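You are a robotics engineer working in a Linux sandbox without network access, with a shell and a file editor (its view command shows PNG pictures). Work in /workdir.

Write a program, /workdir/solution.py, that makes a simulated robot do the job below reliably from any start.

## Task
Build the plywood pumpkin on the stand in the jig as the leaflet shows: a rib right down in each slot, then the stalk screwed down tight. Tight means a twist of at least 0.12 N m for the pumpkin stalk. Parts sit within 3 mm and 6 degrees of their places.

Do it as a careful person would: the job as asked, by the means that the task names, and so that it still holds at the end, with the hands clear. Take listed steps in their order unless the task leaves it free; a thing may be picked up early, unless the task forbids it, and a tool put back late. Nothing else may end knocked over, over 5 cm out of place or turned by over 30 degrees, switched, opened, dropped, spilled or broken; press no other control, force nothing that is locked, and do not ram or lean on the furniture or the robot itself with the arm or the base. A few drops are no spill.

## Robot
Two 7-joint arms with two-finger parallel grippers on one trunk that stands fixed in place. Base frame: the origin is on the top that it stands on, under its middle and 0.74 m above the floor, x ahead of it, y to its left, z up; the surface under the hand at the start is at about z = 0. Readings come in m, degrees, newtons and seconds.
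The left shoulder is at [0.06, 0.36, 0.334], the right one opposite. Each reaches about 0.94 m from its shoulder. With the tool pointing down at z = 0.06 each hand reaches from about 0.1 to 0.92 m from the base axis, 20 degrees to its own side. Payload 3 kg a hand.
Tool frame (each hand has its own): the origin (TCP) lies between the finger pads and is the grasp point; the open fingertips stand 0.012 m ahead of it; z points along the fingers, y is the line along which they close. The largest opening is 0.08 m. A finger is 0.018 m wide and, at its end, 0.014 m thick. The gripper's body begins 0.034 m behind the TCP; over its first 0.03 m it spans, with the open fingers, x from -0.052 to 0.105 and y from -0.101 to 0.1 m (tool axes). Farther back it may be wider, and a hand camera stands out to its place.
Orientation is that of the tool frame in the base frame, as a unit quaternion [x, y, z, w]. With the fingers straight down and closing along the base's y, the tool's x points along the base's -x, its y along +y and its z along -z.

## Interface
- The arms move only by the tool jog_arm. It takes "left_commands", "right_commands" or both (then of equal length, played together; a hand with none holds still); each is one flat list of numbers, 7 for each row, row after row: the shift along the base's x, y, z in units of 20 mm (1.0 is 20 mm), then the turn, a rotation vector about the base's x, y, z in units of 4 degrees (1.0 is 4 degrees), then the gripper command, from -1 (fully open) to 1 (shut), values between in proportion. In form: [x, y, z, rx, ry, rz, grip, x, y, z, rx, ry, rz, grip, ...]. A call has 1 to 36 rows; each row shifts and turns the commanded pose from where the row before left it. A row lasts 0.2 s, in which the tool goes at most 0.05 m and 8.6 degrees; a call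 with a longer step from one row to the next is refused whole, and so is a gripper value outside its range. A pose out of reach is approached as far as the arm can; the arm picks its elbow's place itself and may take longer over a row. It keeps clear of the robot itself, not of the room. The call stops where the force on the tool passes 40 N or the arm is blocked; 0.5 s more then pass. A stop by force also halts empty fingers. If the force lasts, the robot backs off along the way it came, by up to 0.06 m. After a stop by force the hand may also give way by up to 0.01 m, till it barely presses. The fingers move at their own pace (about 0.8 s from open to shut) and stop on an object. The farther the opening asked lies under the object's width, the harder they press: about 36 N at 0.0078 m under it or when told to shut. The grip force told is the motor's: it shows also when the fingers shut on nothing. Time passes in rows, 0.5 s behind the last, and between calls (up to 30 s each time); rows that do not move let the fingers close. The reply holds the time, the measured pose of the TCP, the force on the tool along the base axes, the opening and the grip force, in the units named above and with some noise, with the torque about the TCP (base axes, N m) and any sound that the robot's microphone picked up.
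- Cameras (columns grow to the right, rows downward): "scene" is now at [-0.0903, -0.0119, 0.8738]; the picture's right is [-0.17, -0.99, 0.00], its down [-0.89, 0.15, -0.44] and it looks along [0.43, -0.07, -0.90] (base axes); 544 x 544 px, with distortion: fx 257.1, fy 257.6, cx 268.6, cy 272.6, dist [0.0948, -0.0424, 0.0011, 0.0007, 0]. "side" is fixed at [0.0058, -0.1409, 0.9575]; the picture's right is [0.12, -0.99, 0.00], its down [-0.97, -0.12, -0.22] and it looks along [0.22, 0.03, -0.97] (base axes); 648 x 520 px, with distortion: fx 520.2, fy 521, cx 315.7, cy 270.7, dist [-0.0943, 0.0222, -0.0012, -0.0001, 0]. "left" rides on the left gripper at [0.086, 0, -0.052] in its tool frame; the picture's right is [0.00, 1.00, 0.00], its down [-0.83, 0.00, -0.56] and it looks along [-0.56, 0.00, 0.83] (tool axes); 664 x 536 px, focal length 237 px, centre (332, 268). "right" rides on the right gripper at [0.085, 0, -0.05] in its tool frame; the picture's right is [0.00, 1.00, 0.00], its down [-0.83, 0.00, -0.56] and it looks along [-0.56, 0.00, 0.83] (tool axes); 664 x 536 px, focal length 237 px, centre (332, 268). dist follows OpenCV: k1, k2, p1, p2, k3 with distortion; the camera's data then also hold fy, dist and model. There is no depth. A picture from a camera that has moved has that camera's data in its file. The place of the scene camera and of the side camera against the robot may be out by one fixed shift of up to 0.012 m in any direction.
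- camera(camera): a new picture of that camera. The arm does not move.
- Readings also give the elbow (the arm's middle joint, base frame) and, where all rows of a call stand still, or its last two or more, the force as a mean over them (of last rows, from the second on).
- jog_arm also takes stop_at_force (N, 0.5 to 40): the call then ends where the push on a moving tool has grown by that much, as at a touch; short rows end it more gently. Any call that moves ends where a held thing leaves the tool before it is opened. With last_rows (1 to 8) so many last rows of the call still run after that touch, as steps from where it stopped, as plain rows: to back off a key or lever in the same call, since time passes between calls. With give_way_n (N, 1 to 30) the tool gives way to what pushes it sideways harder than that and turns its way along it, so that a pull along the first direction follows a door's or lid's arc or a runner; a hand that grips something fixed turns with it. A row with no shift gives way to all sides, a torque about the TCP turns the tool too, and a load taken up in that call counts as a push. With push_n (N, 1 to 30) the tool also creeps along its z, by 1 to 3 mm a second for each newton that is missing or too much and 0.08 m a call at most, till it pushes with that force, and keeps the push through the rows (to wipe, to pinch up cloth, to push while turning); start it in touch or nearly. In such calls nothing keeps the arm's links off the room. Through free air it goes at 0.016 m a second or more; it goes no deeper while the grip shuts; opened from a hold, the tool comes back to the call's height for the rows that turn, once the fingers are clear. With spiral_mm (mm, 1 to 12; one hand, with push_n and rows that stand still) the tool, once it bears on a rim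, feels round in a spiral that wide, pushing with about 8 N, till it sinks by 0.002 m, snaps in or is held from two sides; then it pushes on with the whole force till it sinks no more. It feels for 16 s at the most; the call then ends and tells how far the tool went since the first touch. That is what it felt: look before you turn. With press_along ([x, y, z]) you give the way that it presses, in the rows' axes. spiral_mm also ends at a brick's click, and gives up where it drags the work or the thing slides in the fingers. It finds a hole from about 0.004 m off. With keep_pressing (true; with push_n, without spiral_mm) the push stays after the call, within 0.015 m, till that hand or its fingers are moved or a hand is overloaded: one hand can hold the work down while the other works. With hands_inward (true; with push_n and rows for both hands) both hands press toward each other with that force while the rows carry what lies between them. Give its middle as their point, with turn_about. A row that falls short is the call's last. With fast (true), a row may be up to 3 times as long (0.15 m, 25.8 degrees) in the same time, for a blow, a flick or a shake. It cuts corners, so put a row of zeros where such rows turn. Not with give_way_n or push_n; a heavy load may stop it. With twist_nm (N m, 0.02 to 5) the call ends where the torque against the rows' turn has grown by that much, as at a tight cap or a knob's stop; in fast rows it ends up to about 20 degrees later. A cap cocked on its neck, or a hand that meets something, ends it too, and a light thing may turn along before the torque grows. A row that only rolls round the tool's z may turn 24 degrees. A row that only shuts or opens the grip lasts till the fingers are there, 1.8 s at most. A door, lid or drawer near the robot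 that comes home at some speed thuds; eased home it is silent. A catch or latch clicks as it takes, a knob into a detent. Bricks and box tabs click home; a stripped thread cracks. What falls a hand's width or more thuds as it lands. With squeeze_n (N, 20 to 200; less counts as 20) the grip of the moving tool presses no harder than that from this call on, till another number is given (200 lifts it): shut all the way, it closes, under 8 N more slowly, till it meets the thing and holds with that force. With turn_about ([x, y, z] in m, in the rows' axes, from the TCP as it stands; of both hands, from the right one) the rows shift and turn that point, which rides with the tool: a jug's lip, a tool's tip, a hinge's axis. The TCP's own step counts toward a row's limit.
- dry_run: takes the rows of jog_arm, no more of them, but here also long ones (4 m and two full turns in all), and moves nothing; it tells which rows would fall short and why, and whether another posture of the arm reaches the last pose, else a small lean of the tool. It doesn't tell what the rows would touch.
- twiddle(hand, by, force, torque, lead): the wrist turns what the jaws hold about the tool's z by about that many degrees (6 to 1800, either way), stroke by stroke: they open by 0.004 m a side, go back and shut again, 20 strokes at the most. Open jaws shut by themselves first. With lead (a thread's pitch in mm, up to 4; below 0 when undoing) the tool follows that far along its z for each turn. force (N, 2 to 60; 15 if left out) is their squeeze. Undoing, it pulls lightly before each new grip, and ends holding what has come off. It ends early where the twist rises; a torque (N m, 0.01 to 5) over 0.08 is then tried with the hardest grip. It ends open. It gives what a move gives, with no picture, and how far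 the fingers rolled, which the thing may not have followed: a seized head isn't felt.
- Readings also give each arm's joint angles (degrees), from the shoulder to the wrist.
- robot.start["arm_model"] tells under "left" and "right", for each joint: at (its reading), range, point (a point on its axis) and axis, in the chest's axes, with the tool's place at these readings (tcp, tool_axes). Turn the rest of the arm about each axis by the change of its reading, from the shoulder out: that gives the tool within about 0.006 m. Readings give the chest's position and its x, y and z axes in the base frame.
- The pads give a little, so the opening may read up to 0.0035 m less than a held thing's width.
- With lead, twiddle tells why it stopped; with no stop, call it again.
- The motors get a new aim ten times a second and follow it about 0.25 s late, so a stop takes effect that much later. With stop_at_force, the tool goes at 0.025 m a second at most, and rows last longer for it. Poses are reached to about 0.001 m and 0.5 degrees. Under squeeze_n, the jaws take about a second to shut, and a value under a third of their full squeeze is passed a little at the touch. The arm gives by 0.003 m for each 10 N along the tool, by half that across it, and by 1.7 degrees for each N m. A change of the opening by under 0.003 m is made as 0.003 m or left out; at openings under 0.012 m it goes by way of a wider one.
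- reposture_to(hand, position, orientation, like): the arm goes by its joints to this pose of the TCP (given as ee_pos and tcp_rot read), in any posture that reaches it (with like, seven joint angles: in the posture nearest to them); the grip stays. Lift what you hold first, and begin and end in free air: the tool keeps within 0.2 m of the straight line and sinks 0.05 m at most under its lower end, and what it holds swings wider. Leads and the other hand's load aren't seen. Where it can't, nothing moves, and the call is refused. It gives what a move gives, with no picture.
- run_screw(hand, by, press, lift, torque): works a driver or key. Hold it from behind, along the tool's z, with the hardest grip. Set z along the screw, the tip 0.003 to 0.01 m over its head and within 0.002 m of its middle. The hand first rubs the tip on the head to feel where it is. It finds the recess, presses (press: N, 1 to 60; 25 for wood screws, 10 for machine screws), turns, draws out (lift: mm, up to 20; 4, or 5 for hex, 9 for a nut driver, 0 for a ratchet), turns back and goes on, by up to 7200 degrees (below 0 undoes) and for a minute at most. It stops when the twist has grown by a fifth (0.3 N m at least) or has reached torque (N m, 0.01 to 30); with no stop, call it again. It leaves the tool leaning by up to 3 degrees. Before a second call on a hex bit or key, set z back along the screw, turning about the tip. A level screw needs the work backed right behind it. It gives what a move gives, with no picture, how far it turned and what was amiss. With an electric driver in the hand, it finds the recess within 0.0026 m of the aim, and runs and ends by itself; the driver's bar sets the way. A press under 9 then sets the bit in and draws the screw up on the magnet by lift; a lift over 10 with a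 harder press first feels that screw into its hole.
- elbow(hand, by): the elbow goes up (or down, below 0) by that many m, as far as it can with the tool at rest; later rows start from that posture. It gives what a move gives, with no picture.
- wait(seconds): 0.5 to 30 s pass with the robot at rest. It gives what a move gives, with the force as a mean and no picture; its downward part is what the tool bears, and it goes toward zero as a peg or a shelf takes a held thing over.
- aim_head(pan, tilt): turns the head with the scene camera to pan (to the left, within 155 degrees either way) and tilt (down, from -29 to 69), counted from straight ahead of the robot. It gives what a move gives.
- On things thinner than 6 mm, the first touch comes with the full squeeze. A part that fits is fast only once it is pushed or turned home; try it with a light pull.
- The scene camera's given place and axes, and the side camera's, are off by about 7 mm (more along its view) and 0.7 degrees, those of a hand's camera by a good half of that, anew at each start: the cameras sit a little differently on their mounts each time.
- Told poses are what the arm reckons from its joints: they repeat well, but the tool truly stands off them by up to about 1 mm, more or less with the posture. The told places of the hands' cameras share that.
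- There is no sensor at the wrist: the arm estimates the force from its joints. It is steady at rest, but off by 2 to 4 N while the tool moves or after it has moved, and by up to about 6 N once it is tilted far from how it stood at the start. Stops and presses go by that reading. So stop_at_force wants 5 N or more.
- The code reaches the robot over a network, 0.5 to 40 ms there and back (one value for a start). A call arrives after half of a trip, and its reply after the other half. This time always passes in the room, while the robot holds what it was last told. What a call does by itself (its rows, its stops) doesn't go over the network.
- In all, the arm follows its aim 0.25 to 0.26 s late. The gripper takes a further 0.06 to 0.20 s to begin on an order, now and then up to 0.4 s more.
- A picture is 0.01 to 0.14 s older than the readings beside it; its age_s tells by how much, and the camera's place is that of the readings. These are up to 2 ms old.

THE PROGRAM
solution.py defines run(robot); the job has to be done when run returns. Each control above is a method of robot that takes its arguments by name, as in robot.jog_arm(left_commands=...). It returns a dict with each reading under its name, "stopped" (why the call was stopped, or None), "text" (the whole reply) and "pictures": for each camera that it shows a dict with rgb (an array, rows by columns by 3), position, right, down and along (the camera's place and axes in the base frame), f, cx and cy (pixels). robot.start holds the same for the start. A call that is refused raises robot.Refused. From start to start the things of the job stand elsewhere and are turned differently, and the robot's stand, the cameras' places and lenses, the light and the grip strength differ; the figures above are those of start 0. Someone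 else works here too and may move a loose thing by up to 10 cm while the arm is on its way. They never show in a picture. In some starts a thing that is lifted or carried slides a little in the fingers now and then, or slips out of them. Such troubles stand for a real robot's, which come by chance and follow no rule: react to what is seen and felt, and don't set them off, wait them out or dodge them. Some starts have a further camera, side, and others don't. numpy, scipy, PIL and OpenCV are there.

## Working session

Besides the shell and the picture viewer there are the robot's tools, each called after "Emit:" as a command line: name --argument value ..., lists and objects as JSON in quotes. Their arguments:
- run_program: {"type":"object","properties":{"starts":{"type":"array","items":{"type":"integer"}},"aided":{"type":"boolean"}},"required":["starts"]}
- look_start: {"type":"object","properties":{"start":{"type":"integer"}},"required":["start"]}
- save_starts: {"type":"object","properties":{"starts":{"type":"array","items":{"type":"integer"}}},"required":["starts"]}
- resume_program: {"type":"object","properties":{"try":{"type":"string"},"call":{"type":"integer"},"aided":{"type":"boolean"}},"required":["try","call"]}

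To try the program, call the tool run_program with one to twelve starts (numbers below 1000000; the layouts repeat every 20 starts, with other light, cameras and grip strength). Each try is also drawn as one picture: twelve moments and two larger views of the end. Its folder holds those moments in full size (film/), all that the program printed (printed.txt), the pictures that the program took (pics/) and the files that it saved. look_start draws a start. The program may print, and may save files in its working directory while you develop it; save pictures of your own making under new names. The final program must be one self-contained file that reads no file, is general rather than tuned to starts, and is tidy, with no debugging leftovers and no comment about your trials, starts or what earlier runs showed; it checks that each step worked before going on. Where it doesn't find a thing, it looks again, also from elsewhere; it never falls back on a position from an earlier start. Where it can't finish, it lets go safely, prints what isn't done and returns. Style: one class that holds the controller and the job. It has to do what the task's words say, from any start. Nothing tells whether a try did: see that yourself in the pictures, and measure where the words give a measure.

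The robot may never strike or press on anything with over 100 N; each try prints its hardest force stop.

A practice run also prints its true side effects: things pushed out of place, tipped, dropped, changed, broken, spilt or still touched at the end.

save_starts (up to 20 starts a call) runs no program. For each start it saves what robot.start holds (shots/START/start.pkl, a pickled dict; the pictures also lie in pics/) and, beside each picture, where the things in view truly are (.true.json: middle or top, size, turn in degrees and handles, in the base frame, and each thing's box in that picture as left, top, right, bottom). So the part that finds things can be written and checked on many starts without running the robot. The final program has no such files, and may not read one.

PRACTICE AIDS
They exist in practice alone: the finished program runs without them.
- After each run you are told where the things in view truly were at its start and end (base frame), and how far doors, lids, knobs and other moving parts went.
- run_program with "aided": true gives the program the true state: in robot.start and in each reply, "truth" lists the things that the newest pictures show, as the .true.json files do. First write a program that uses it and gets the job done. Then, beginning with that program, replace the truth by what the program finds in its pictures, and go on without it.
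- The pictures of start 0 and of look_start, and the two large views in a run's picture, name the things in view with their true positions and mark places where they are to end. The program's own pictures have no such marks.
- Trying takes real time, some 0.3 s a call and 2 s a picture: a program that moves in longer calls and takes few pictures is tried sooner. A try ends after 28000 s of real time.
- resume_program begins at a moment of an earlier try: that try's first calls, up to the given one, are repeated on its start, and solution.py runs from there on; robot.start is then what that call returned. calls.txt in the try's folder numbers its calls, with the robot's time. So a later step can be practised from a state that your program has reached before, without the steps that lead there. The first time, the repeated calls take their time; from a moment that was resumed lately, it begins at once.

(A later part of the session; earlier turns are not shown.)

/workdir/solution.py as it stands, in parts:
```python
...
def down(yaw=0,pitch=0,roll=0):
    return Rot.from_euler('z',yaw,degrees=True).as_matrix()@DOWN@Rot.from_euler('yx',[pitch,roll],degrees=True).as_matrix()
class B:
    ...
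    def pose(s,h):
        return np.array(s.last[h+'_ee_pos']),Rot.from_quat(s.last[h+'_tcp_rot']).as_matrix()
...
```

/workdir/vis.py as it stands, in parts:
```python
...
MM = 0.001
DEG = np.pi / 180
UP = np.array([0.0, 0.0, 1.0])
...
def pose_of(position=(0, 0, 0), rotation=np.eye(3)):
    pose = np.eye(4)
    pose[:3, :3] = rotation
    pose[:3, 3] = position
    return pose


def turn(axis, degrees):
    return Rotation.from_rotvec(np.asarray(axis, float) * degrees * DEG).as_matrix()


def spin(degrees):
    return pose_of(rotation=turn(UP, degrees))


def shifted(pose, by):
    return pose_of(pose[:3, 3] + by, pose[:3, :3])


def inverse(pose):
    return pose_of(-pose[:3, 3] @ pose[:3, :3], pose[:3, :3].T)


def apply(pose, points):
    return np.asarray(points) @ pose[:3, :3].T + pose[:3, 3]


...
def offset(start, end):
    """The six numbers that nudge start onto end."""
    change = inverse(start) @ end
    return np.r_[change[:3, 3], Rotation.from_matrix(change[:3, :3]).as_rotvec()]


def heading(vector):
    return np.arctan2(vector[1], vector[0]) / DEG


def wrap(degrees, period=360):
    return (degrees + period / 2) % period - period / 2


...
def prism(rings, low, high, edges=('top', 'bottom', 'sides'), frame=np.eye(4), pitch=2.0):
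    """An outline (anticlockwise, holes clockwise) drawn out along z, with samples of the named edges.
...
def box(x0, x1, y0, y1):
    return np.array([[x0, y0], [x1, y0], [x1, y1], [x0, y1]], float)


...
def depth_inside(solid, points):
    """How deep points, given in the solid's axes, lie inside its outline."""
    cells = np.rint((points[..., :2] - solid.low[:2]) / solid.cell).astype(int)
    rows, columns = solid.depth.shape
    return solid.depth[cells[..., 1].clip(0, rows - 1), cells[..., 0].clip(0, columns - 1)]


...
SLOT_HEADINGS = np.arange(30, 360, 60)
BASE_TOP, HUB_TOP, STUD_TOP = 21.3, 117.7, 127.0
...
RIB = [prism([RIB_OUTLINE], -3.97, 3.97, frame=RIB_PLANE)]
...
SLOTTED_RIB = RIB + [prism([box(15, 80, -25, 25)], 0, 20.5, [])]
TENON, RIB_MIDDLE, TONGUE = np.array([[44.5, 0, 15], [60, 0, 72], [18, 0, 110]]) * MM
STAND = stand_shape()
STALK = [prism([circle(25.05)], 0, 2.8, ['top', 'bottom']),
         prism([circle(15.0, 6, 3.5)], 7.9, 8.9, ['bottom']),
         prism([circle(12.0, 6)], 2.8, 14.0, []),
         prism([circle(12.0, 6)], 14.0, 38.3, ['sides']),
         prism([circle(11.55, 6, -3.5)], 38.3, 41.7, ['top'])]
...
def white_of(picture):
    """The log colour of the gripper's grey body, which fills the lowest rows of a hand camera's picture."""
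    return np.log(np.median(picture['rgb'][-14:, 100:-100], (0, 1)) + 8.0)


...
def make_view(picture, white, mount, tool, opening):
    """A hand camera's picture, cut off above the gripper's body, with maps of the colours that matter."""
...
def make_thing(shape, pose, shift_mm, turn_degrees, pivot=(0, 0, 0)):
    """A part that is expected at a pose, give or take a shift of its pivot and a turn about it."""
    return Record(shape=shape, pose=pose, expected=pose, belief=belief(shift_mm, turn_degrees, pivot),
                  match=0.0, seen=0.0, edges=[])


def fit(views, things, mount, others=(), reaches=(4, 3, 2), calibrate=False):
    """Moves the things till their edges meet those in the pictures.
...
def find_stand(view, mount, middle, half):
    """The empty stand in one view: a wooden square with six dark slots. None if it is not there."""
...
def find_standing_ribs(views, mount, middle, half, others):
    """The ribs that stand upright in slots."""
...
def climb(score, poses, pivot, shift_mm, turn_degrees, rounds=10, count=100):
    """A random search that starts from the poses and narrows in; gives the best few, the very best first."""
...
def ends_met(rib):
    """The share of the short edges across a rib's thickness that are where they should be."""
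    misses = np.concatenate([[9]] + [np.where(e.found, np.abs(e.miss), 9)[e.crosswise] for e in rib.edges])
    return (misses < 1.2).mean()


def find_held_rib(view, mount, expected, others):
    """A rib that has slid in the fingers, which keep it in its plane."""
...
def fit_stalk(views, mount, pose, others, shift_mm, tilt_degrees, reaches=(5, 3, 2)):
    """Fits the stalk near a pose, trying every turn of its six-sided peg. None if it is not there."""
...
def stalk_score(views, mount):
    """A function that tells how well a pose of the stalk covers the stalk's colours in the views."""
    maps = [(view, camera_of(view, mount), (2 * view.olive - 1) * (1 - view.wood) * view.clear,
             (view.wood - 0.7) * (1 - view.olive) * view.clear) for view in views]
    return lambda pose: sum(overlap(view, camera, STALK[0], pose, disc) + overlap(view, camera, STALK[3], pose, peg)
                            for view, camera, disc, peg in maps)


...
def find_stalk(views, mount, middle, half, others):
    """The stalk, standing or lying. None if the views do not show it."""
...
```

View /workdir/v/s.png

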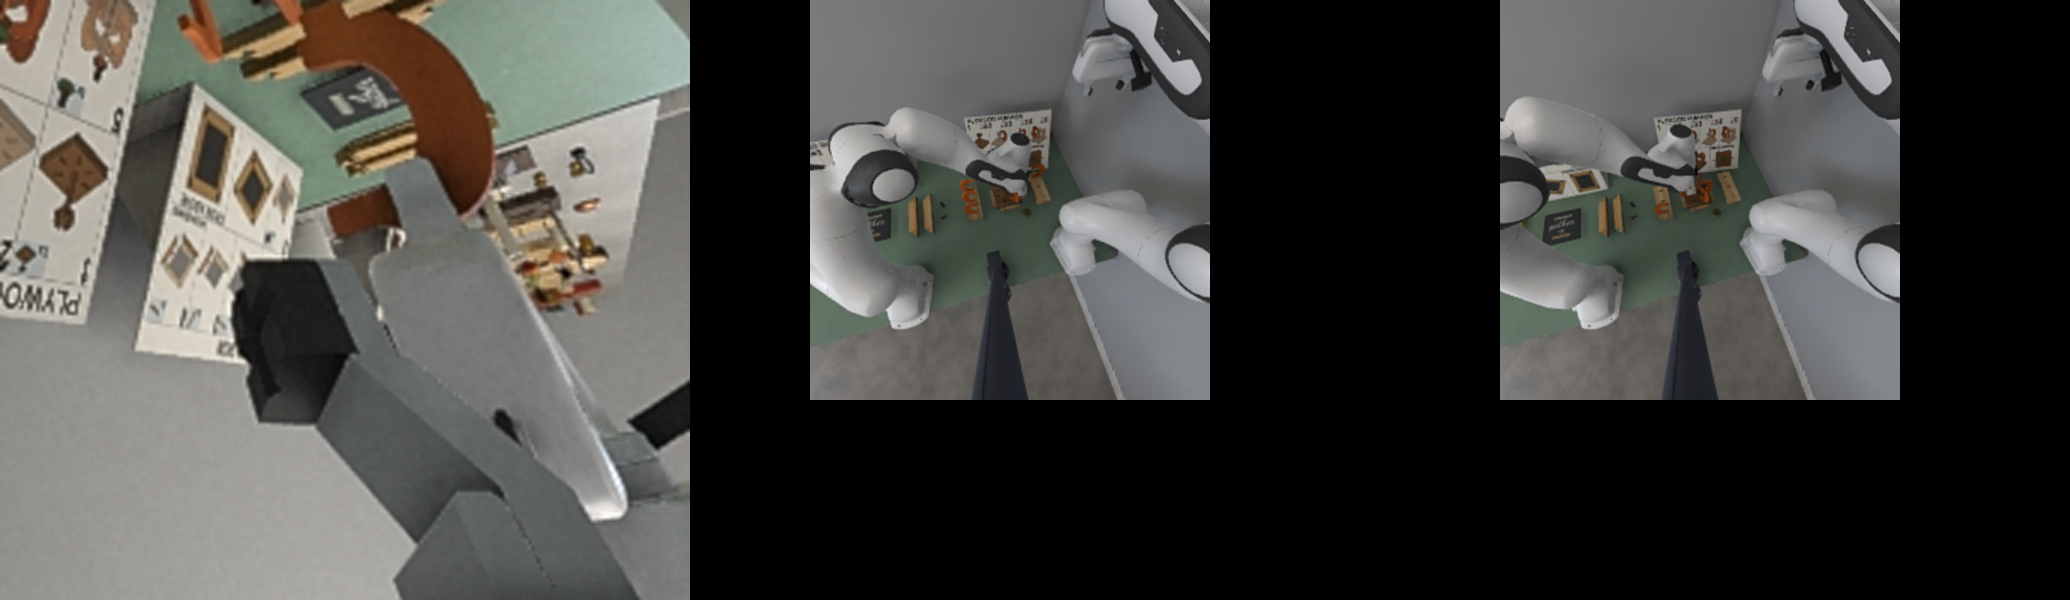

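```bash
cd /workdir; cat > ctl.py <<'E'


# ---------------------------------------------------------------- the hand and the room it needs

def hand_pose(position, yaw, lean=0.0):
    """Fingers down, looking toward the heading yaw; a positive lean lifts the camera's side."""
    return pose_of(position, turn(UP, yaw) @ np.diag([-1.0, 1.0, -1.0]) @ turn([0, 1, 0], lean))


def swing_and_yaw(pose):
    """A hand's lean from straight down (rotation vector), and its yaw within the one turn that the wrist has."""
    axis = np.cross(-UP, pose[:3, 2])
    swing = axis / (np.linalg.norm(axis) + 1e-12) * np.arccos(np.clip(-pose[2, 2], -1, 1))
    return swing, wrap(heading(-pose[:3, 0] @ Rotation.from_rotvec(swing).as_matrix()) + 103) - 103


def way(start, goal, step, step_degrees):
    """Poses in even steps from start to goal, turning the way round that the wrist can."""
    (swing, yaw), (last_swing, last_yaw) = swing_and_yaw(start), swing_and_yaw(goal)
    shift, angle = goal[:3, 3] - start[:3, 3], np.hypot(last_yaw - yaw, np.linalg.norm(last_swing - swing) / DEG)
    count = int(max(np.linalg.norm(shift) / step, angle / step_degrees)) + 1
    return [pose_of(start[:3, 3] + part * shift, Rotation.from_rotvec(swing + part * (last_swing - swing)).as_matrix()
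                    @ hand_pose(0, yaw + part * (last_yaw - yaw))[:3, :3]) for part in np.arange(1, count + 1) / count]


def raised(pose, height):
    return shifted(pose, height * UP)


def at_least(pose, height):
    return raised(pose, max(0.0, height - pose[2, 3]))


def backed(pose, distance):
    return pose @ pose_of([0, 0, -distance])


def block(xs, ys, zs, pitch=9):
    """Points (m) on the faces of a block given in mm."""
    axes = [np.linspace(low, high, int((high - low) / pitch) + 2) for low, high in (xs, ys, zs)]
    points = np.stack(np.meshgrid(*axes), -1).reshape(-1, 3)
    return points[((points == points.min(0)) | (points == points.max(0))).any(1)] * MM


HAND_BODY = np.vstack([block((-52, 45), (-101, 101), (-100, -34)), block((45, 108), (-55, 55), (-100, -34))])


def hand_points(opening):
    inner = opening / MM / 2
    one = np.vstack([block((-9, 9), (inner, inner + 14), (-10, 12)), block((-10, 10), (inner, inner + 30), (-34, -14))])
    return np.vstack([HAND_BODY, one, one * [1, -1, 1]])


def clearance(points, things):
    """How far the points stay from the table and the things."""
    least = points[:, 2].min()
    for thing in things:
        for solid in thing.shape:
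            local = apply(solid.to_local @ inverse(thing.pose), points)
            beyond = np.maximum(solid.low - local, local - solid.high)
            across = np.linalg.norm(beyond[:, :2].clip(0), axis=1) - depth_inside(solid, local)
            least = min(least, np.maximum(across, beyond[:, 2]).min())
    return least


RIB_RIM = RIB[0].samples[::3, 0]
RACK = [prism([box(5, 85, -30, 30)], 0, 22, [])]
JIG = [prism([box(-86, 86, -50, 50)], 0, 14, []), prism([box(-50, 50, -86, 86)], 0, 14, [])]


# ---------------------------------------------------------------- the job

LOOKOUTS = [((0.30, -0.05, 0.36), -90), ((0.28, -0.15, 0.33), 20), ((0.30, 0.15, 0.36), -90),
            ((0.40, -0.20, 0.36), -170), ((0.35, 0.25, 0.36), 0), ((0.50, 0.00, 0.40), -90)]
RIB_GRIP = np.array([0.049, 0, 0.112])
RIB_OPENING, STALK_OPENING = 0.024, 0.044
TRAVEL_HEIGHT = 0.17
TIGHT_NM = 0.2


class PumpkinBuilder:
    """Does the job with the left arm and its hand camera; the right arm is only moved out of the way."""

    def __init__(self, robot):
        self.robot, self.state = robot, robot.start
        self.opening = {'left': 0.08, 'right': 0.08}
        self.mount, self.white = np.zeros(6), None
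        self.stand, self.stalk_place = None, None
        self.sockets, self.racked, self.seated = [], [], {}
        self.held = None
        self.tight = False

    # ---- moving

    def call(self, name, **arguments):
        self.state = getattr(self.robot, name)(**arguments)
        return self.state['stopped']

    def tool(self, hand='left'):
        return pose_of(self.state[hand + '_ee_pos'], Rotation.from_quat(self.state[hand + '_tcp_rot']).as_matrix())

    def width(self):
        return self.state['left_gripper_width']

    def rows(self, goals, step, step_degrees, hand='left'):
        poses = [self.tool(hand)]
        for goal in goals:
            poses += way(poses[-1], goal, step, step_degrees)
        return [[*((b - a)[:3, 3] / 0.02), *(Rotation.from_matrix(b[:3, :3] @ a[:3, :3].T).as_rotvec() / DEG / 4),
                 1 - self.opening[hand] / 0.04] for a, b in zip(poses, poses[1:])]

    def play(self, rows, hand='left', **options):
        for first in range(0, len(rows), 36):
            commands = {hand + '_commands': [float(value) for row in rows[first:first + 36] for value in row]}
            if self.call('jog_arm', **commands, **options):
                break
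        return self.state['stopped']

    def move(self, *goals, step=0.03, step_degrees=7, hand='left', **options):
        """Goes through the goals in straight lines. Tells whether the hand arrived."""
        self.play(self.rows(goals, step, step_degrees, hand), hand, **options)
        return np.linalg.norm((self.tool(hand) - goals[-1])[:3, 3]) < 0.004

    def feel(self, goal, force, step=0.005):
        """Goes slowly, and stops at a touch."""
        return self.move(goal, step=step, step_degrees=3, stop_at_force=force)

    def stay(self, **options):
        return self.play([[0] * 6 + [1 - self.opening['left'] / 0.04]], **options)

    def jaws(self, opening):
        self.opening['left'] = opening
        self.stay()

    def route(self, goal, height=TRAVEL_HEIGHT):
        """Up, across and down to the goal."""
        start = self.tool()
        goals = [at_least(start, height)] if start[2, 3] < height - 0.005 else []
        return goals + ([at_least(goal, height), goal] if goal[2, 3] < height - 0.005 else [goal])

    def in_reach(self, goals):
        commands = [float(value) for row in self.rows(goals, 0.2, 60) for value in row]
        try:
            return 'every row is in reach' in self.robot.dry_run(left_commands=commands)['text']
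        except self.robot.Refused:
            return False

    # ---- looking

    def look(self):
        picture = self.robot.camera(camera='left')['pictures']['left']
        if self.white is None:
            self.white = white_of(picture)
        return make_view(picture, self.white, self.mount, self.tool(), self.width())

    def look_from(self, position, yaw):
        """A view from there, or from as near as the arm gets."""
        self.move(*self.route(hand_pose(position, yaw), min(position[2], 0.29)))
        return self.look()

    def things(self, but=None):
        return [thing for thing in [self.stand, *self.racked, *self.seated.values()] if thing is not but]

    def obstacles(self, but=None):
        racks = [Record(shape=RACK, pose=socket) for socket in self.sockets]
        return self.things(but) + racks + [Record(shape=JIG, pose=self.stand.pose)]

    def slot_pose(self, slot):
        return self.stand.pose @ spin(slot)

    def follow_stand(self, views, also=()):
        """Brings the stand, which has some play in its jig, and the ribs in it up to date."""
        stand = make_thing(STAND, self.stand.pose, [1.5, 1.5, 0.4], [0.08, 0.08, 0.8])
        ribs = list(self.seated.values())
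        fit(views, [stand], self.mount, [*self.racked, *ribs, *also])
        note('stand', pm(offset(self.stand.pose, stand.pose)), round(stand.match, 2), round(stand.seen))  # DEV
        if stand.match > 0.5:
            for rib in ribs:
                rib.pose = stand.pose @ inverse(self.stand.pose) @ rib.pose
            self.stand = stand
        return stand.match > 0.5

    # ---- getting ready

    def make_room(self):
        self.move(at_least(self.tool(), 0.37))
        self.move(at_least(self.tool('right'), 0.45), hand_pose([0.32, -0.39, 0.56], 0), hand='right')

    def survey(self):
        """Finds the stand, learns from several views of it how the camera sits, and finds the ribs."""
        for position, yaw in LOOKOUTS:
            views = [self.look_from(position, yaw)]
            first = find_stand(views[0], self.mount, position, 0.4)
            if first and self.calibrate(views, first):
                break
        else:
            raise RuntimeError('the stand was not found')
        middle = self.stand.pose[:3, 3]
        for position, yaw in LOOKOUTS[1:]:
            self.racked = find_standing_ribs(views, self.mount, middle, 0.36, [self.stand])
            if len(self.racked) >= len(SLOT_HEADINGS):
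                break
            views.append(self.look_from(position, yaw))
        self.mount = fit(views, self.things(), self.mount, reaches=(2, 2), calibrate=True)
        self.sockets = [rib.pose for rib in self.racked]
        stalk = find_stalk(views, self.mount, middle, 0.45, self.things())
        self.stalk_place = stalk.pose[:3, 3] if stalk else None
        note('survey', pm(self.mount), pp(self.stand.pose), [round(t.match, 2) for t in self.things()], stalk and pp(stalk.pose))  # DEV

    def calibrate(self, views, first):
        middle = first.pose[:3, 3] * [1, 1, 0]
        level = pose_of(middle, turn(UP, heading(first.pose[:, 0])))
        sightings = [(views[0], first)]
        for yaw, back in ((-150, 0.02), (-90, 0.02), (-30, 0.02), (10, 0.04)):
            view = self.look_from(middle + turn(UP, yaw) @ [-back, 0, 0.2], yaw)
            stand = find_stand(view, self.mount, middle, 0.12)
            if stand:
                sightings.append((view, stand))
        if len(sightings) < 4:
            return False
        views[:] = [view for view, _ in sightings]
        for view, stand in sightings:
            alike = stand.pose if stand.pose[:3, 0] @ level[:3, 0] > 0 else stand.pose @ spin(180)
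            view.error = offset(view.told, level @ inverse(alike) @ view.told)
        self.stand = make_thing(STAND, level, [20, 20, 0.05], [0.05, 0.05, 5])
        mount = fit(views, [self.stand], self.mount, reaches=(3, 2, 2), calibrate=True)
        if self.stand.match > 0.6:
            self.mount = mount
        return self.stand.match > 0.6

    # ---- the ribs

    def plan_rib(self, slot):
        """The nearest rib, and a hold on it (the tool in the rib's axes) that suits both its rack and the slot."""
        goal = self.slot_pose(slot)
        hand = hand_points(RIB_OPENING)
        for rib in sorted(self.racked, key=lambda rib: np.linalg.norm(apply(rib.pose, TENON) - apply(goal, TENON))):
            holds = [hand_pose(RIB_GRIP, yaw, lean) for lean in (0, -10, 10) for yaw in (0, 180)]
            for hold in holds:
                pick, place = rib.pose @ hold, goal @ hold
                farther = shifted(pick, 0.03 * (pick[:3, 3] - [0.06, 0.36, pick[2, 3]]))
                if (abs(swing_and_yaw(pick)[1] - swing_and_yaw(place)[1]) < 190
                        and min(clearance(apply(pose, hand), self.obstacles()) for pose in (pick, place)) > 0.003
                        and self.in_reach(self.route(raised(farther, 0.058)) + [farther, raised(place, 0.03), place])):
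                    return rib, hold
        raise RuntimeError('no rib is left within reach')

    def take_rib(self, rib, hold):
        """Grips a rib that stands in a slot. Tells whether it is in the fingers."""
        self.opening['left'] = RIB_OPENING
        self.move(*self.route(raised(rib.pose @ hold, 0.058)))
        seen = make_thing(SLOTTED_RIB, rib.pose, [1.5, 1.5, 0.3], [0.5, 0.3, 0.5], TENON)
        fit([self.look()], [seen], self.mount, self.things(but=rib))
        note('pre', pm(offset(rib.pose, seen.pose)), round(seen.match, 2))  # DEV
        if seen.match < 0.55:
            return False
        rib.pose = seen.pose
        self.move(raised(rib.pose @ hold, 0.028))
        if self.feel(rib.pose @ hold, 8):
            self.jaws(0)
            if 0.004 < self.width() < 0.012:
                pivot = hold[:3, 3]
                seen = make_thing(SLOTTED_RIB, rib.pose, [0.4, 1, 0.3], [0.7, 0.2, 0.7], pivot)
                fit([self.look()], [seen], self.mount, self.things(but=rib))
                note('grip', pm(offset(rib.pose, seen.pose)), round(seen.match, 2), round(ends_met(seen), 2))  # DEV
                self.held = inverse(self.tool()) @ (seen.pose if seen.match > 0.55 else rib.pose)
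                return True
        self.jaws(RIB_OPENING)
        return False

    def see_held_rib(self):
        """Looks at the rib in the fingers and notes how it sits there. Gives the view, or None if it is gone."""
        view = self.look()
        if self.width() < 0.004:
            return None
        expected, pivot = view.tool @ self.held, inverse(self.held)[:3, 3]
        rib = make_thing(RIB, expected, [0.15, 0.7, 0.15], [0.5, 0.06, 0.5], pivot)
        fit([view], [rib], self.mount, self.things(), reaches=(3, 2, 2))
        note('held', pm(offset(expected, rib.pose)), round(rib.match, 2), round(ends_met(rib), 2))  # DEV
        if rib.match < 0.7 or ends_met(rib) < 0.55:
            rib = find_held_rib(view, self.mount, expected, self.things())
            note('SLID', pm(offset(expected, rib.pose)), round(rib.match, 2), round(ends_met(rib), 2))  # DEV
        self.held = inverse(view.tool) @ rib.pose
        return view

    def carry_rib(self, goal):
        """Takes the held rib to over the goal: low if that way is free, else over everything."""
        end = raised(goal, 0.03) @ inverse(self.held)
        rims = np.vstack([apply(pose @ self.held, RIB_RIM) for pose in way(self.tool(), end, 0.008, 4)[2:-2]])
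        height = 0 if clearance(rims, self.obstacles()) > 0.002 else 0.25
        note('carry', height)  # DEV
        self.move(*self.route(end, height), step=0.025, step_degrees=6)

    def rib_gap(self, slot):
        return apply(inverse(self.slot_pose(slot)) @ self.tool() @ self.held, TENON)[2] - TENON[2]

    def insert_rib(self, slot):
        """Lines the held rib up over the slot and pushes it down. Tells whether it went right down."""
        for attempt in range(4):
            for height in (0.02, 0.015, 0.015):
                self.move(raised(self.slot_pose(slot), height) @ inverse(self.held), step=0.008, step_degrees=3)
                view = self.see_held_rib()
                if view is None:
                    return False
                self.follow_stand([view], [Record(shape=RIB, pose=view.tool @ self.held)])
                over = inverse(self.slot_pose(slot)) @ view.tool @ self.held
                miss = np.array([apply(over, point) - point for point in (TENON, TONGUE)])
                note('over', np.round(miss * 1000, 1).tolist())  # DEV
                if height < 0.02 and np.abs(miss[:, :2]).max() < 0.5 * MM:
                    break
            self.feel(raised(self.slot_pose(slot), -0.004) @ inverse(self.held), 5, step=0.002)
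            note('gap', self.rib_gap(slot))  # DEV
            if self.rib_gap(slot) > 0.002:
                self.stay(push_n=10, spiral_mm=3 + attempt)
                note('SPIRAL gap', self.rib_gap(slot))  # DEV
            if self.rib_gap(slot) < 0.003:
                return self.width() > 0.004
            self.move(raised(self.tool(), 0.02 - self.rib_gap(slot)), step=0.008)
        return False

    def check_rib(self, slot, views):
        """Whether the views show a rib right down in the slot."""
        self.seated.pop(slot, None)
        rib = make_thing(SLOTTED_RIB, self.slot_pose(slot), [0.5, 0.7, 4], [0.6, 0.4, 0.6], TENON)
        fit(views, [rib], self.mount, self.things())
        error = apply(inverse(self.slot_pose(slot)) @ rib.pose, RIB_MIDDLE) - RIB_MIDDLE
        note('check', slot, np.round(error * 1000, 1), round(rib.match, 2), round(rib.seen))  # DEV
        if rib.match > 0.6 and np.linalg.norm(error) < 0.0025:
            self.seated[slot] = rib
        return slot in self.seated

    def fill(self, slot):
        for _ in range(3):
            rib, hold = self.plan_rib(slot)
            if self.take_rib(rib, hold):
                break
        else:
            raise RuntimeError('a rib could not be gripped')
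        self.racked = [other for other in self.racked if other is not rib]
        self.move(raised(self.tool(), 0.03), step=0.01)
        if self.see_held_rib():
            self.carry_rib(self.slot_pose(slot))
        if self.width() < 0.004 or not self.insert_rib(slot):
            note('LOST', slot); self.jaws(0.08); self.look_from(self.tool()[:3, 3] * [1, 1, 0] + [0, 0, 0.3], -90); return  # DEV
            raise RuntimeError('a rib was lost')
        self.held = None
        self.jaws(RIB_OPENING)
        self.move(raised(self.tool(), 0.058), step=0.02)
        view = self.look()
        self.follow_stand([view], [Record(shape=RIB, pose=self.slot_pose(slot))])
        if not self.check_rib(slot, [view]):
            note('NOT SEATED', slot); self.seated[slot] = make_thing(SLOTTED_RIB, self.slot_pose(slot), 1, 1); return  # DEV
            raise RuntimeError('a rib is not right down in its slot')

    # ---- the stalk

    def locate_stalk(self):
        """Looks for the stalk where it was last seen, then from all the lookouts."""
        if self.stalk_place is not None:
            above = np.r_[self.stalk_place[:2].clip([0.2, -0.22], [0.45, 0.3]), 0.29]
            views = [self.look_from(above, yaw) for yaw in (-170, -90)]
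            stalk = find_stalk(views, self.mount, self.stalk_place, 0.25, self.things())
            if stalk:
                return stalk
        views = []
        for position, yaw in LOOKOUTS:
            views = views[-2:] + [self.look_from(position, yaw)]
            stalk = find_stalk(views, self.mount, position, 0.4, self.things()) if len(views) > 1 else None
            if stalk:
                return stalk
        raise RuntimeError('the stalk was not found')

    def plan_stalk(self, stalk):
        """A pose for gripping the standing stalk: straight down if there is room for the hand, else leaning."""
        hand, obstacles = hand_points(STALK_OPENING), self.obstacles()
        for lean, height in ((0, 0.028), (-12, 0.03), (12, 0.03), (-22, 0.033), (22, 0.033), (-32, 0.036), (32, 0.033)):
            picks = [hand_pose(apply(stalk.pose, height * UP), yaw, lean) for yaw in range(-250, 50, 10)]
            rooms = [min(clearance(apply(backed(pick, back), hand), obstacles) for back in (0, 0.04, 0.08))
                     for pick in picks]
            order = sorted(range(len(picks)), key=lambda i: abs(i - 13) * 1e-4 - min(rooms[i], 0.015))
            for pick in (picks[i] for i in order if rooms[i] > 0.004):
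                if self.in_reach(self.route(backed(pick, 0.13), 0.2) + [backed(pick, -0.004)]):
                    note('stalk plan', lean, swing_and_yaw(pick)[1])  # DEV
                    return pick
        raise RuntimeError('the stalk is out of reach')

    def take_stalk(self, stalk, pick):
        """Grips the stalk, following it by eye on the way down. Tells whether it is in the fingers."""
        self.opening['left'] = STALK_OPENING
        self.move(*self.route(backed(pick, 0.13), 0.2))
        for back in (0.05, 0):
            seen = fit_stalk([self.look()], self.mount, stalk.pose, self.things(), [3, 3, 0.5], 0.3)
            note('stalk near', seen and (pp(seen.pose), round(seen.match, 2)))  # DEV
            if seen is None:
                return False
            pick, stalk = shifted(pick, (seen.pose - stalk.pose)[:3, 3]), seen
            if not self.feel(backed(pick, back), 8):
                return False
        self.jaws(0)
        if 0.018 < self.width() < 0.03:
            self.held = inverse(self.tool()) @ stalk.pose
            return True
        self.jaws(STALK_OPENING)
        return False

    def see_held_stalk(self):
        """Looks at the stalk in the fingers and notes how it sits there. Gives the view, or None if it is gone."""
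        view = self.look()
        if self.width() < 0.015:
            return None
        expected = view.tool @ self.held
        stalk = fit_stalk([view], self.mount, expected, [], 1.5, 1.5, reaches=(4, 3, 2))
        if stalk is None or stalk.match < 0.65:
            guess = climb(stalk_score([view], self.mount), [expected], inverse(self.held)[:3, 3], 4, [6, 6, 0])[0]
            stalk = max([stalk, fit_stalk([view], self.mount, guess, [], 4, 6)], key=lambda s: s.match if s else 0)
            note('STALK SLID')  # DEV
        if stalk:
            self.held = inverse(view.tool) @ stalk.pose
            note('held stalk', pp(self.held), round(stalk.match, 2))  # DEV
        return view

    def stalk_hand(self, foot, yaw):
        """The hand's pose that puts the held stalk upright with its foot there."""
        axis = self.held[:3, 2]
        upright = Rotation.align_vectors([UP], [hand_pose(0, yaw)[:3, :3] @ axis])[0].as_matrix()
        rotation = upright @ hand_pose(0, yaw)[:3, :3]
        return pose_of(foot - rotation @ self.held[:3, 3], rotation)

    def set_stalk_down(self):
        """Stands the stalk, which is held aslant, where the hand can take it straight from above."""
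        middle, obstacles, yaw = self.stand.pose[:3, 3], self.obstacles(), swing_and_yaw(self.tool())[1]
        spots = [middle + turn(UP, angle) @ [reach, 0, 0] for reach in (0.17, 0.2) for angle in (165, 150, 180, 135)]
        for spot in spots:
            for put in (self.stalk_hand(spot, yaw + change) for change in (0, -30, 30, -60, 60, -90, 90)):
                if (clearance(apply(put, hand_points(STALK_OPENING)), obstacles) > 0.003
                        and self.in_reach(self.route(put, 0.1))):
                    self.move(*self.route(raised(put, 0.012), 0.1))
                    self.feel(raised(put, -0.003), 5, step=0.002)
                    self.jaws(STALK_OPENING)
                    self.stalk_place, self.held = spot, None
                    self.move(backed(self.tool(), 0.06))
                    return
        raise RuntimeError('there is no room to set the stalk down')

    def fetch_stalk(self):
        for _ in range(6):
            stalk = self.locate_stalk()
            note('stalk at', pp(stalk.pose), round(stalk.match, 2))  # DEV
            self.stalk_place = stalk.pose[:3, 3]
            if stalk.pose[2, 2] < 0.9:
                raise RuntimeError('the stalk lies on its side')
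            if not self.take_stalk(stalk, self.plan_stalk(stalk)):
                self.move(backed(self.tool(), 0.05))
                continue
            self.move(backed(self.tool(), 0.03), step=0.01)
            if self.see_held_stalk() is None:
                continue
            if self.held[2, 2] < -np.cos(6 * DEG):
                return
            self.set_stalk_down()
        raise RuntimeError('the stalk could not be gripped')

    def stalk_foot(self):
        """The held stalk's foot in the stand's axes."""
        return (inverse(self.stand.pose) @ self.tool() @ self.held)[:3, 3]

    def start_stalk(self):
        """Sets the held stalk on the stud and starts its thread. Tells whether it took."""
        for attempt, yaw in enumerate((-90, -30, -90, -30)):
            over = self.stalk_hand(apply(self.stand.pose, 0.15 * UP) - turn(UP, yaw) @ [-0.03, 0, 0], yaw)
            self.move(*self.route(over, over[2, 3]), step=0.025, step_degrees=6)
            for height in (0.137, 0.131, 0.131, None):
                view = self.see_held_stalk()
                if view is None:
                    return False
                self.follow_stand([view], [Record(shape=STALK, pose=view.tool @ self.held)])
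                foot = self.stalk_foot()
                note('foot', np.round(foot * 1000, 1))  # DEV
                if height is None or (foot[2] < 0.133 and np.linalg.norm(foot[:2]) < 0.4 * MM):
                    break
                self.move(self.stalk_hand(apply(self.stand.pose, height * UP), yaw), step=0.008, step_degrees=3)
            self.feel(self.stalk_hand(apply(self.stand.pose, 0.119 * UP), yaw), 5, step=0.0015)
            note('ON', np.round(self.stalk_foot() * 1000, 1))  # DEV
            for _ in range(2):
                self.play([[0, 0, 0, 0, 0, -3, 1]] * 5, push_n=5,
                          turn_about=[float(v) for v in self.tool()[:3, :3] @ self.held[:3, 3]])
                note('turned', np.round(self.stalk_foot() * 1000, 1))  # DEV
            if self.see_held_stalk() is None:
                return False
            note('turned, seen', np.round(self.stalk_foot() * 1000, 1))  # DEV
            if self.stalk_foot()[2] < 0.125:
                return True
        return False

    def screw_stalk(self):
        for _ in range(6):
            stopped = self.call('twiddle', hand='left', by=1800, force=15, torque=TIGHT_NM, lead=1.0)
            note('twiddle', stopped, np.round(self.stalk_foot() * 1000, 1), self.state['left_torque'])  # DEV
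            if stopped:
                break
        self.held = None
        self.jaws(STALK_OPENING)
        self.move(raised(self.tool(), 0.05))
        view = self.look()
        stalk = fit_stalk([view], self.mount, raised(self.stand.pose, HUB_TOP * MM), self.things(), [1, 1, 3], 0.5)
        note('end stalk', stalk and (pp(inverse(self.stand.pose) @ stalk.pose), stalk.match))  # DEV
        self.tight = bool(stalk and stopped and 'twist' in stopped
                          and (inverse(self.stand.pose) @ stalk.pose)[2, 3] < (HUB_TOP + 1.5) * MM)

    # ---- all of it

    def build(self):
        self.make_room()
        self.survey()
        first = min(SLOT_HEADINGS, key=lambda slot: abs(wrap(heading(self.slot_pose(slot)[:, 0]) + 150)))
        for slot in (first + np.arange(0, 360, 60)) % 360:
            self.fill(int(slot))
        self.fetch_stalk()
        if not self.start_stalk():
            raise RuntimeError('the stalk did not take on the stud')
        self.screw_stalk()

    def run(self):
        try:
            self.build()
        except (RuntimeError, self.robot.Refused) as trouble:
            print('Stopped:', trouble)
        self.jaws(0.05)
        self.move(at_least(self.tool(), 0.28))
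        if len(self.seated) == len(SLOT_HEADINGS) and self.tight:
            print('Done: six ribs are down in their slots and the stalk is tight.')
        else:
            print(f'Not done: {len(SLOT_HEADINGS) - len(self.seated)} slots are without a rib;',
                  'the stalk is', 'tight.' if self.tight else 'not screwed down tight.')


def run(robot):
    PumpkinBuilder(robot).run()
E
cat > foot.py <<'E'


import pickle, traceback
np.set_printoptions(suppress=True, linewidth=200, legacy='1.25')
TRACE = []
def pp(T): return f"{np.round(T[:3,3]*1000,1)} {np.round(Rotation.from_matrix(T[:3,:3]).as_euler('xyz',degrees=True),1)}"
def pm(m): return f"{np.round(m[:3]*1000,1)} {np.round(m[3:]/DEG,1)}"
def note(*a): TRACE.append('    ' + ' '.join(str(x) for x in a))
class Spy:
    def __init__(s, r):
        s.r = r; s.start = r.start; s.Refused = r.Refused; s.log = []; s.n = 0
    def __getattr__(s, name):
        def f(**k):
            r = getattr(s.r, name)(**k); s.n += 1
            c = dict(r)
            c['pictures'] = {n: {**p, 'rgb': cv2.imencode('.png', p['rgb'])[1]} for n, p in (r.get('pictures') or {}).items()}
            s.log.append((name, k, c))
            if name == 'dry_run':
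                if 'every row' not in r['text']: TRACE.append(f"{s.n} dry no")
                return r
            if name == 'camera':
                TRACE.append(f"{s.n} cam"); return r
            p = np.array(r['left_ee_pos']); R = Rotation.from_quat(r['left_tcp_rot']).as_matrix()
            t = [t for t in r.get('truth', []) if 'rib' in t['name'] or 'stalk' in t['name']]
            t = min(t, key=lambda t: np.linalg.norm(np.array(t['centre']) - p), default=None)
            tt = f"| {t['name'][8:]} {np.round((np.array(t['centre'])-p)@R*1000).astype(int)} z{t['foot_top_z']} y{t['yaw']} t{t['tilt']}" if t and r['left_gripper_width'] < 0.026 and np.linalg.norm(np.array(t['centre']) - p) < 0.09 else ''
            ex = [l[:110] for l in r['text'].split('\n') if not l.startswith(('t:', 'left_', 'right_', 'chest', 'head', 'left joints', 'right joints', 'truth'))]
            TRACE.append(f"{s.n} {name[:3]} t{r['t']} {np.round(p*1000,1)} w{r['left_gripper_width']} F{r['left_contact_force']} {[x for x in k if 'comm' not in x]} {ex} {tt}")
            return r
        return f
real_run = run
def run(robot):
    spy = Spy(robot)
    try:
        real_run(spy)
    except Exception:
        print(traceback.format_exc()[-900:])
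    finally:
        open('trace.txt', 'w').write('\n'.join(TRACE) + '\n')
        pickle.dump((robot.start, spy.log), open('spy.pkl', 'wb'))
        print([l.split()[0] + ' ' + l.split()[1][:4] if len(l.split()) > 1 else l.strip() for l in TRACE if l.startswith('    ') and l.split()[0].isupper() and l.split()[0] != 'ON'])
E
cat > mk.sh <<'E'
#!/bin/sh
# mk.sh dev | final
cd /workdir
if [ "$1" = final ]; then cat vis.py ctl.py | grep -v '# DEV$' > solution.py; else cat vis.py ctl.py $2 foot.py > solution.py; fi
python -c "import solution" && wc -l solution.py
E
chmod +x mk.sh; ./mk.sh dev
```

```text
1168 solution.py
```

Emit:
run_program --starts '[19]' --aided true

```text
start 19: the program ran to its end; ended at 181 s after 142 calls; force stops 4, the hardest at 52 N; side effects: none; picture: runs/008_start19/film.png
truly, at the start (base frame, m): pumpkin rib middle [0.3, 0.001, 0.067], turned 90.0 degrees; pumpkin rib middle [0.365, 0.001, 0.067], turned 90.0 degrees; pumpkin rib middle [0.43, 0.001, 0.067], turned 90.0 degrees; pumpkin rib middle [0.3, -0.371, 0.067], turned -90.0 degrees; pumpkin rib middle [0.365, -0.371, 0.067], turned -90.0 degrees; pumpkin rib middle [0.43, -0.371, 0.067], turned -90.0 degrees; pumpkin stalk middle [0.136, -0.257, 0.021], turned 167.0 degrees; pumpkin leaflet middle [0.585, -0.246, 0.133], turned -82.0 degrees; bow-tie wedge middle [0.395, 0.15, 0.007], turned -20.0 degrees; slotted oak stand middle [0.365, -0.185, 0.064], turned -90.0 degrees; bow-tie wedge middle [0.325, 0.15, 0.007], turned -120.0 degrees; grooved frame rail middle [0.36, 0.22, 0.011], turned 0.0 degrees; grooved frame rail middle [0.36, 0.29, 0.011], turned 0.0 degrees
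truly, at the end (base frame, m): pumpkin rib middle [0.364, -0.079, 0.046], turned 91.0 degrees; pumpkin rib middle [0.408, -0.16, 0.067], turned 31.0 degrees; pumpkin rib middle [0.409, -0.21, 0.067], turned -29.0 degrees; pumpkin rib middle [0.322, -0.211, 0.067], turned -149.0 degrees; pumpkin rib middle [0.365, -0.236, 0.067], turned -89.0 degrees; pumpkin rib middle [0.43, -0.371, 0.067], turned -90.0 degrees; pumpkin stalk middle [0.136, -0.257, 0.021], turned 167.0 degrees; slotted oak stand middle [0.365, -0.186, 0.064], turned -89.0 degrees; pumpkin leaflet middle [0.585, -0.246, 0.133], turned -82.0 degrees; bow-tie wedge middle [0.395, 0.15, 0.007], turned -20.0 degrees; bow-tie wedge middle [0.325, 0.15, 0.007], turned -120.0 degrees; grooved frame rail middle [0.36, 0.22, 0.011], turned 0.0 degrees
Stopped: no rib is left within reach
Not done: 2 slots are without a rib; the stalk is not screwed down tight.
['SLID [-0.', 'SLID [', 'SPIRAL gap', 'SLID [-1.', 'SPIRAL gap', 'SPIRAL gap', 'SLID [2.4', 'SPIRAL gap', 'SLID [-62', 'SLID [50.', 'SPIRAL gap', 'SLID [-4.', 'SLID [17.', 'SLID [-1.', 'SPIRAL gap', 'LOST 90']
```

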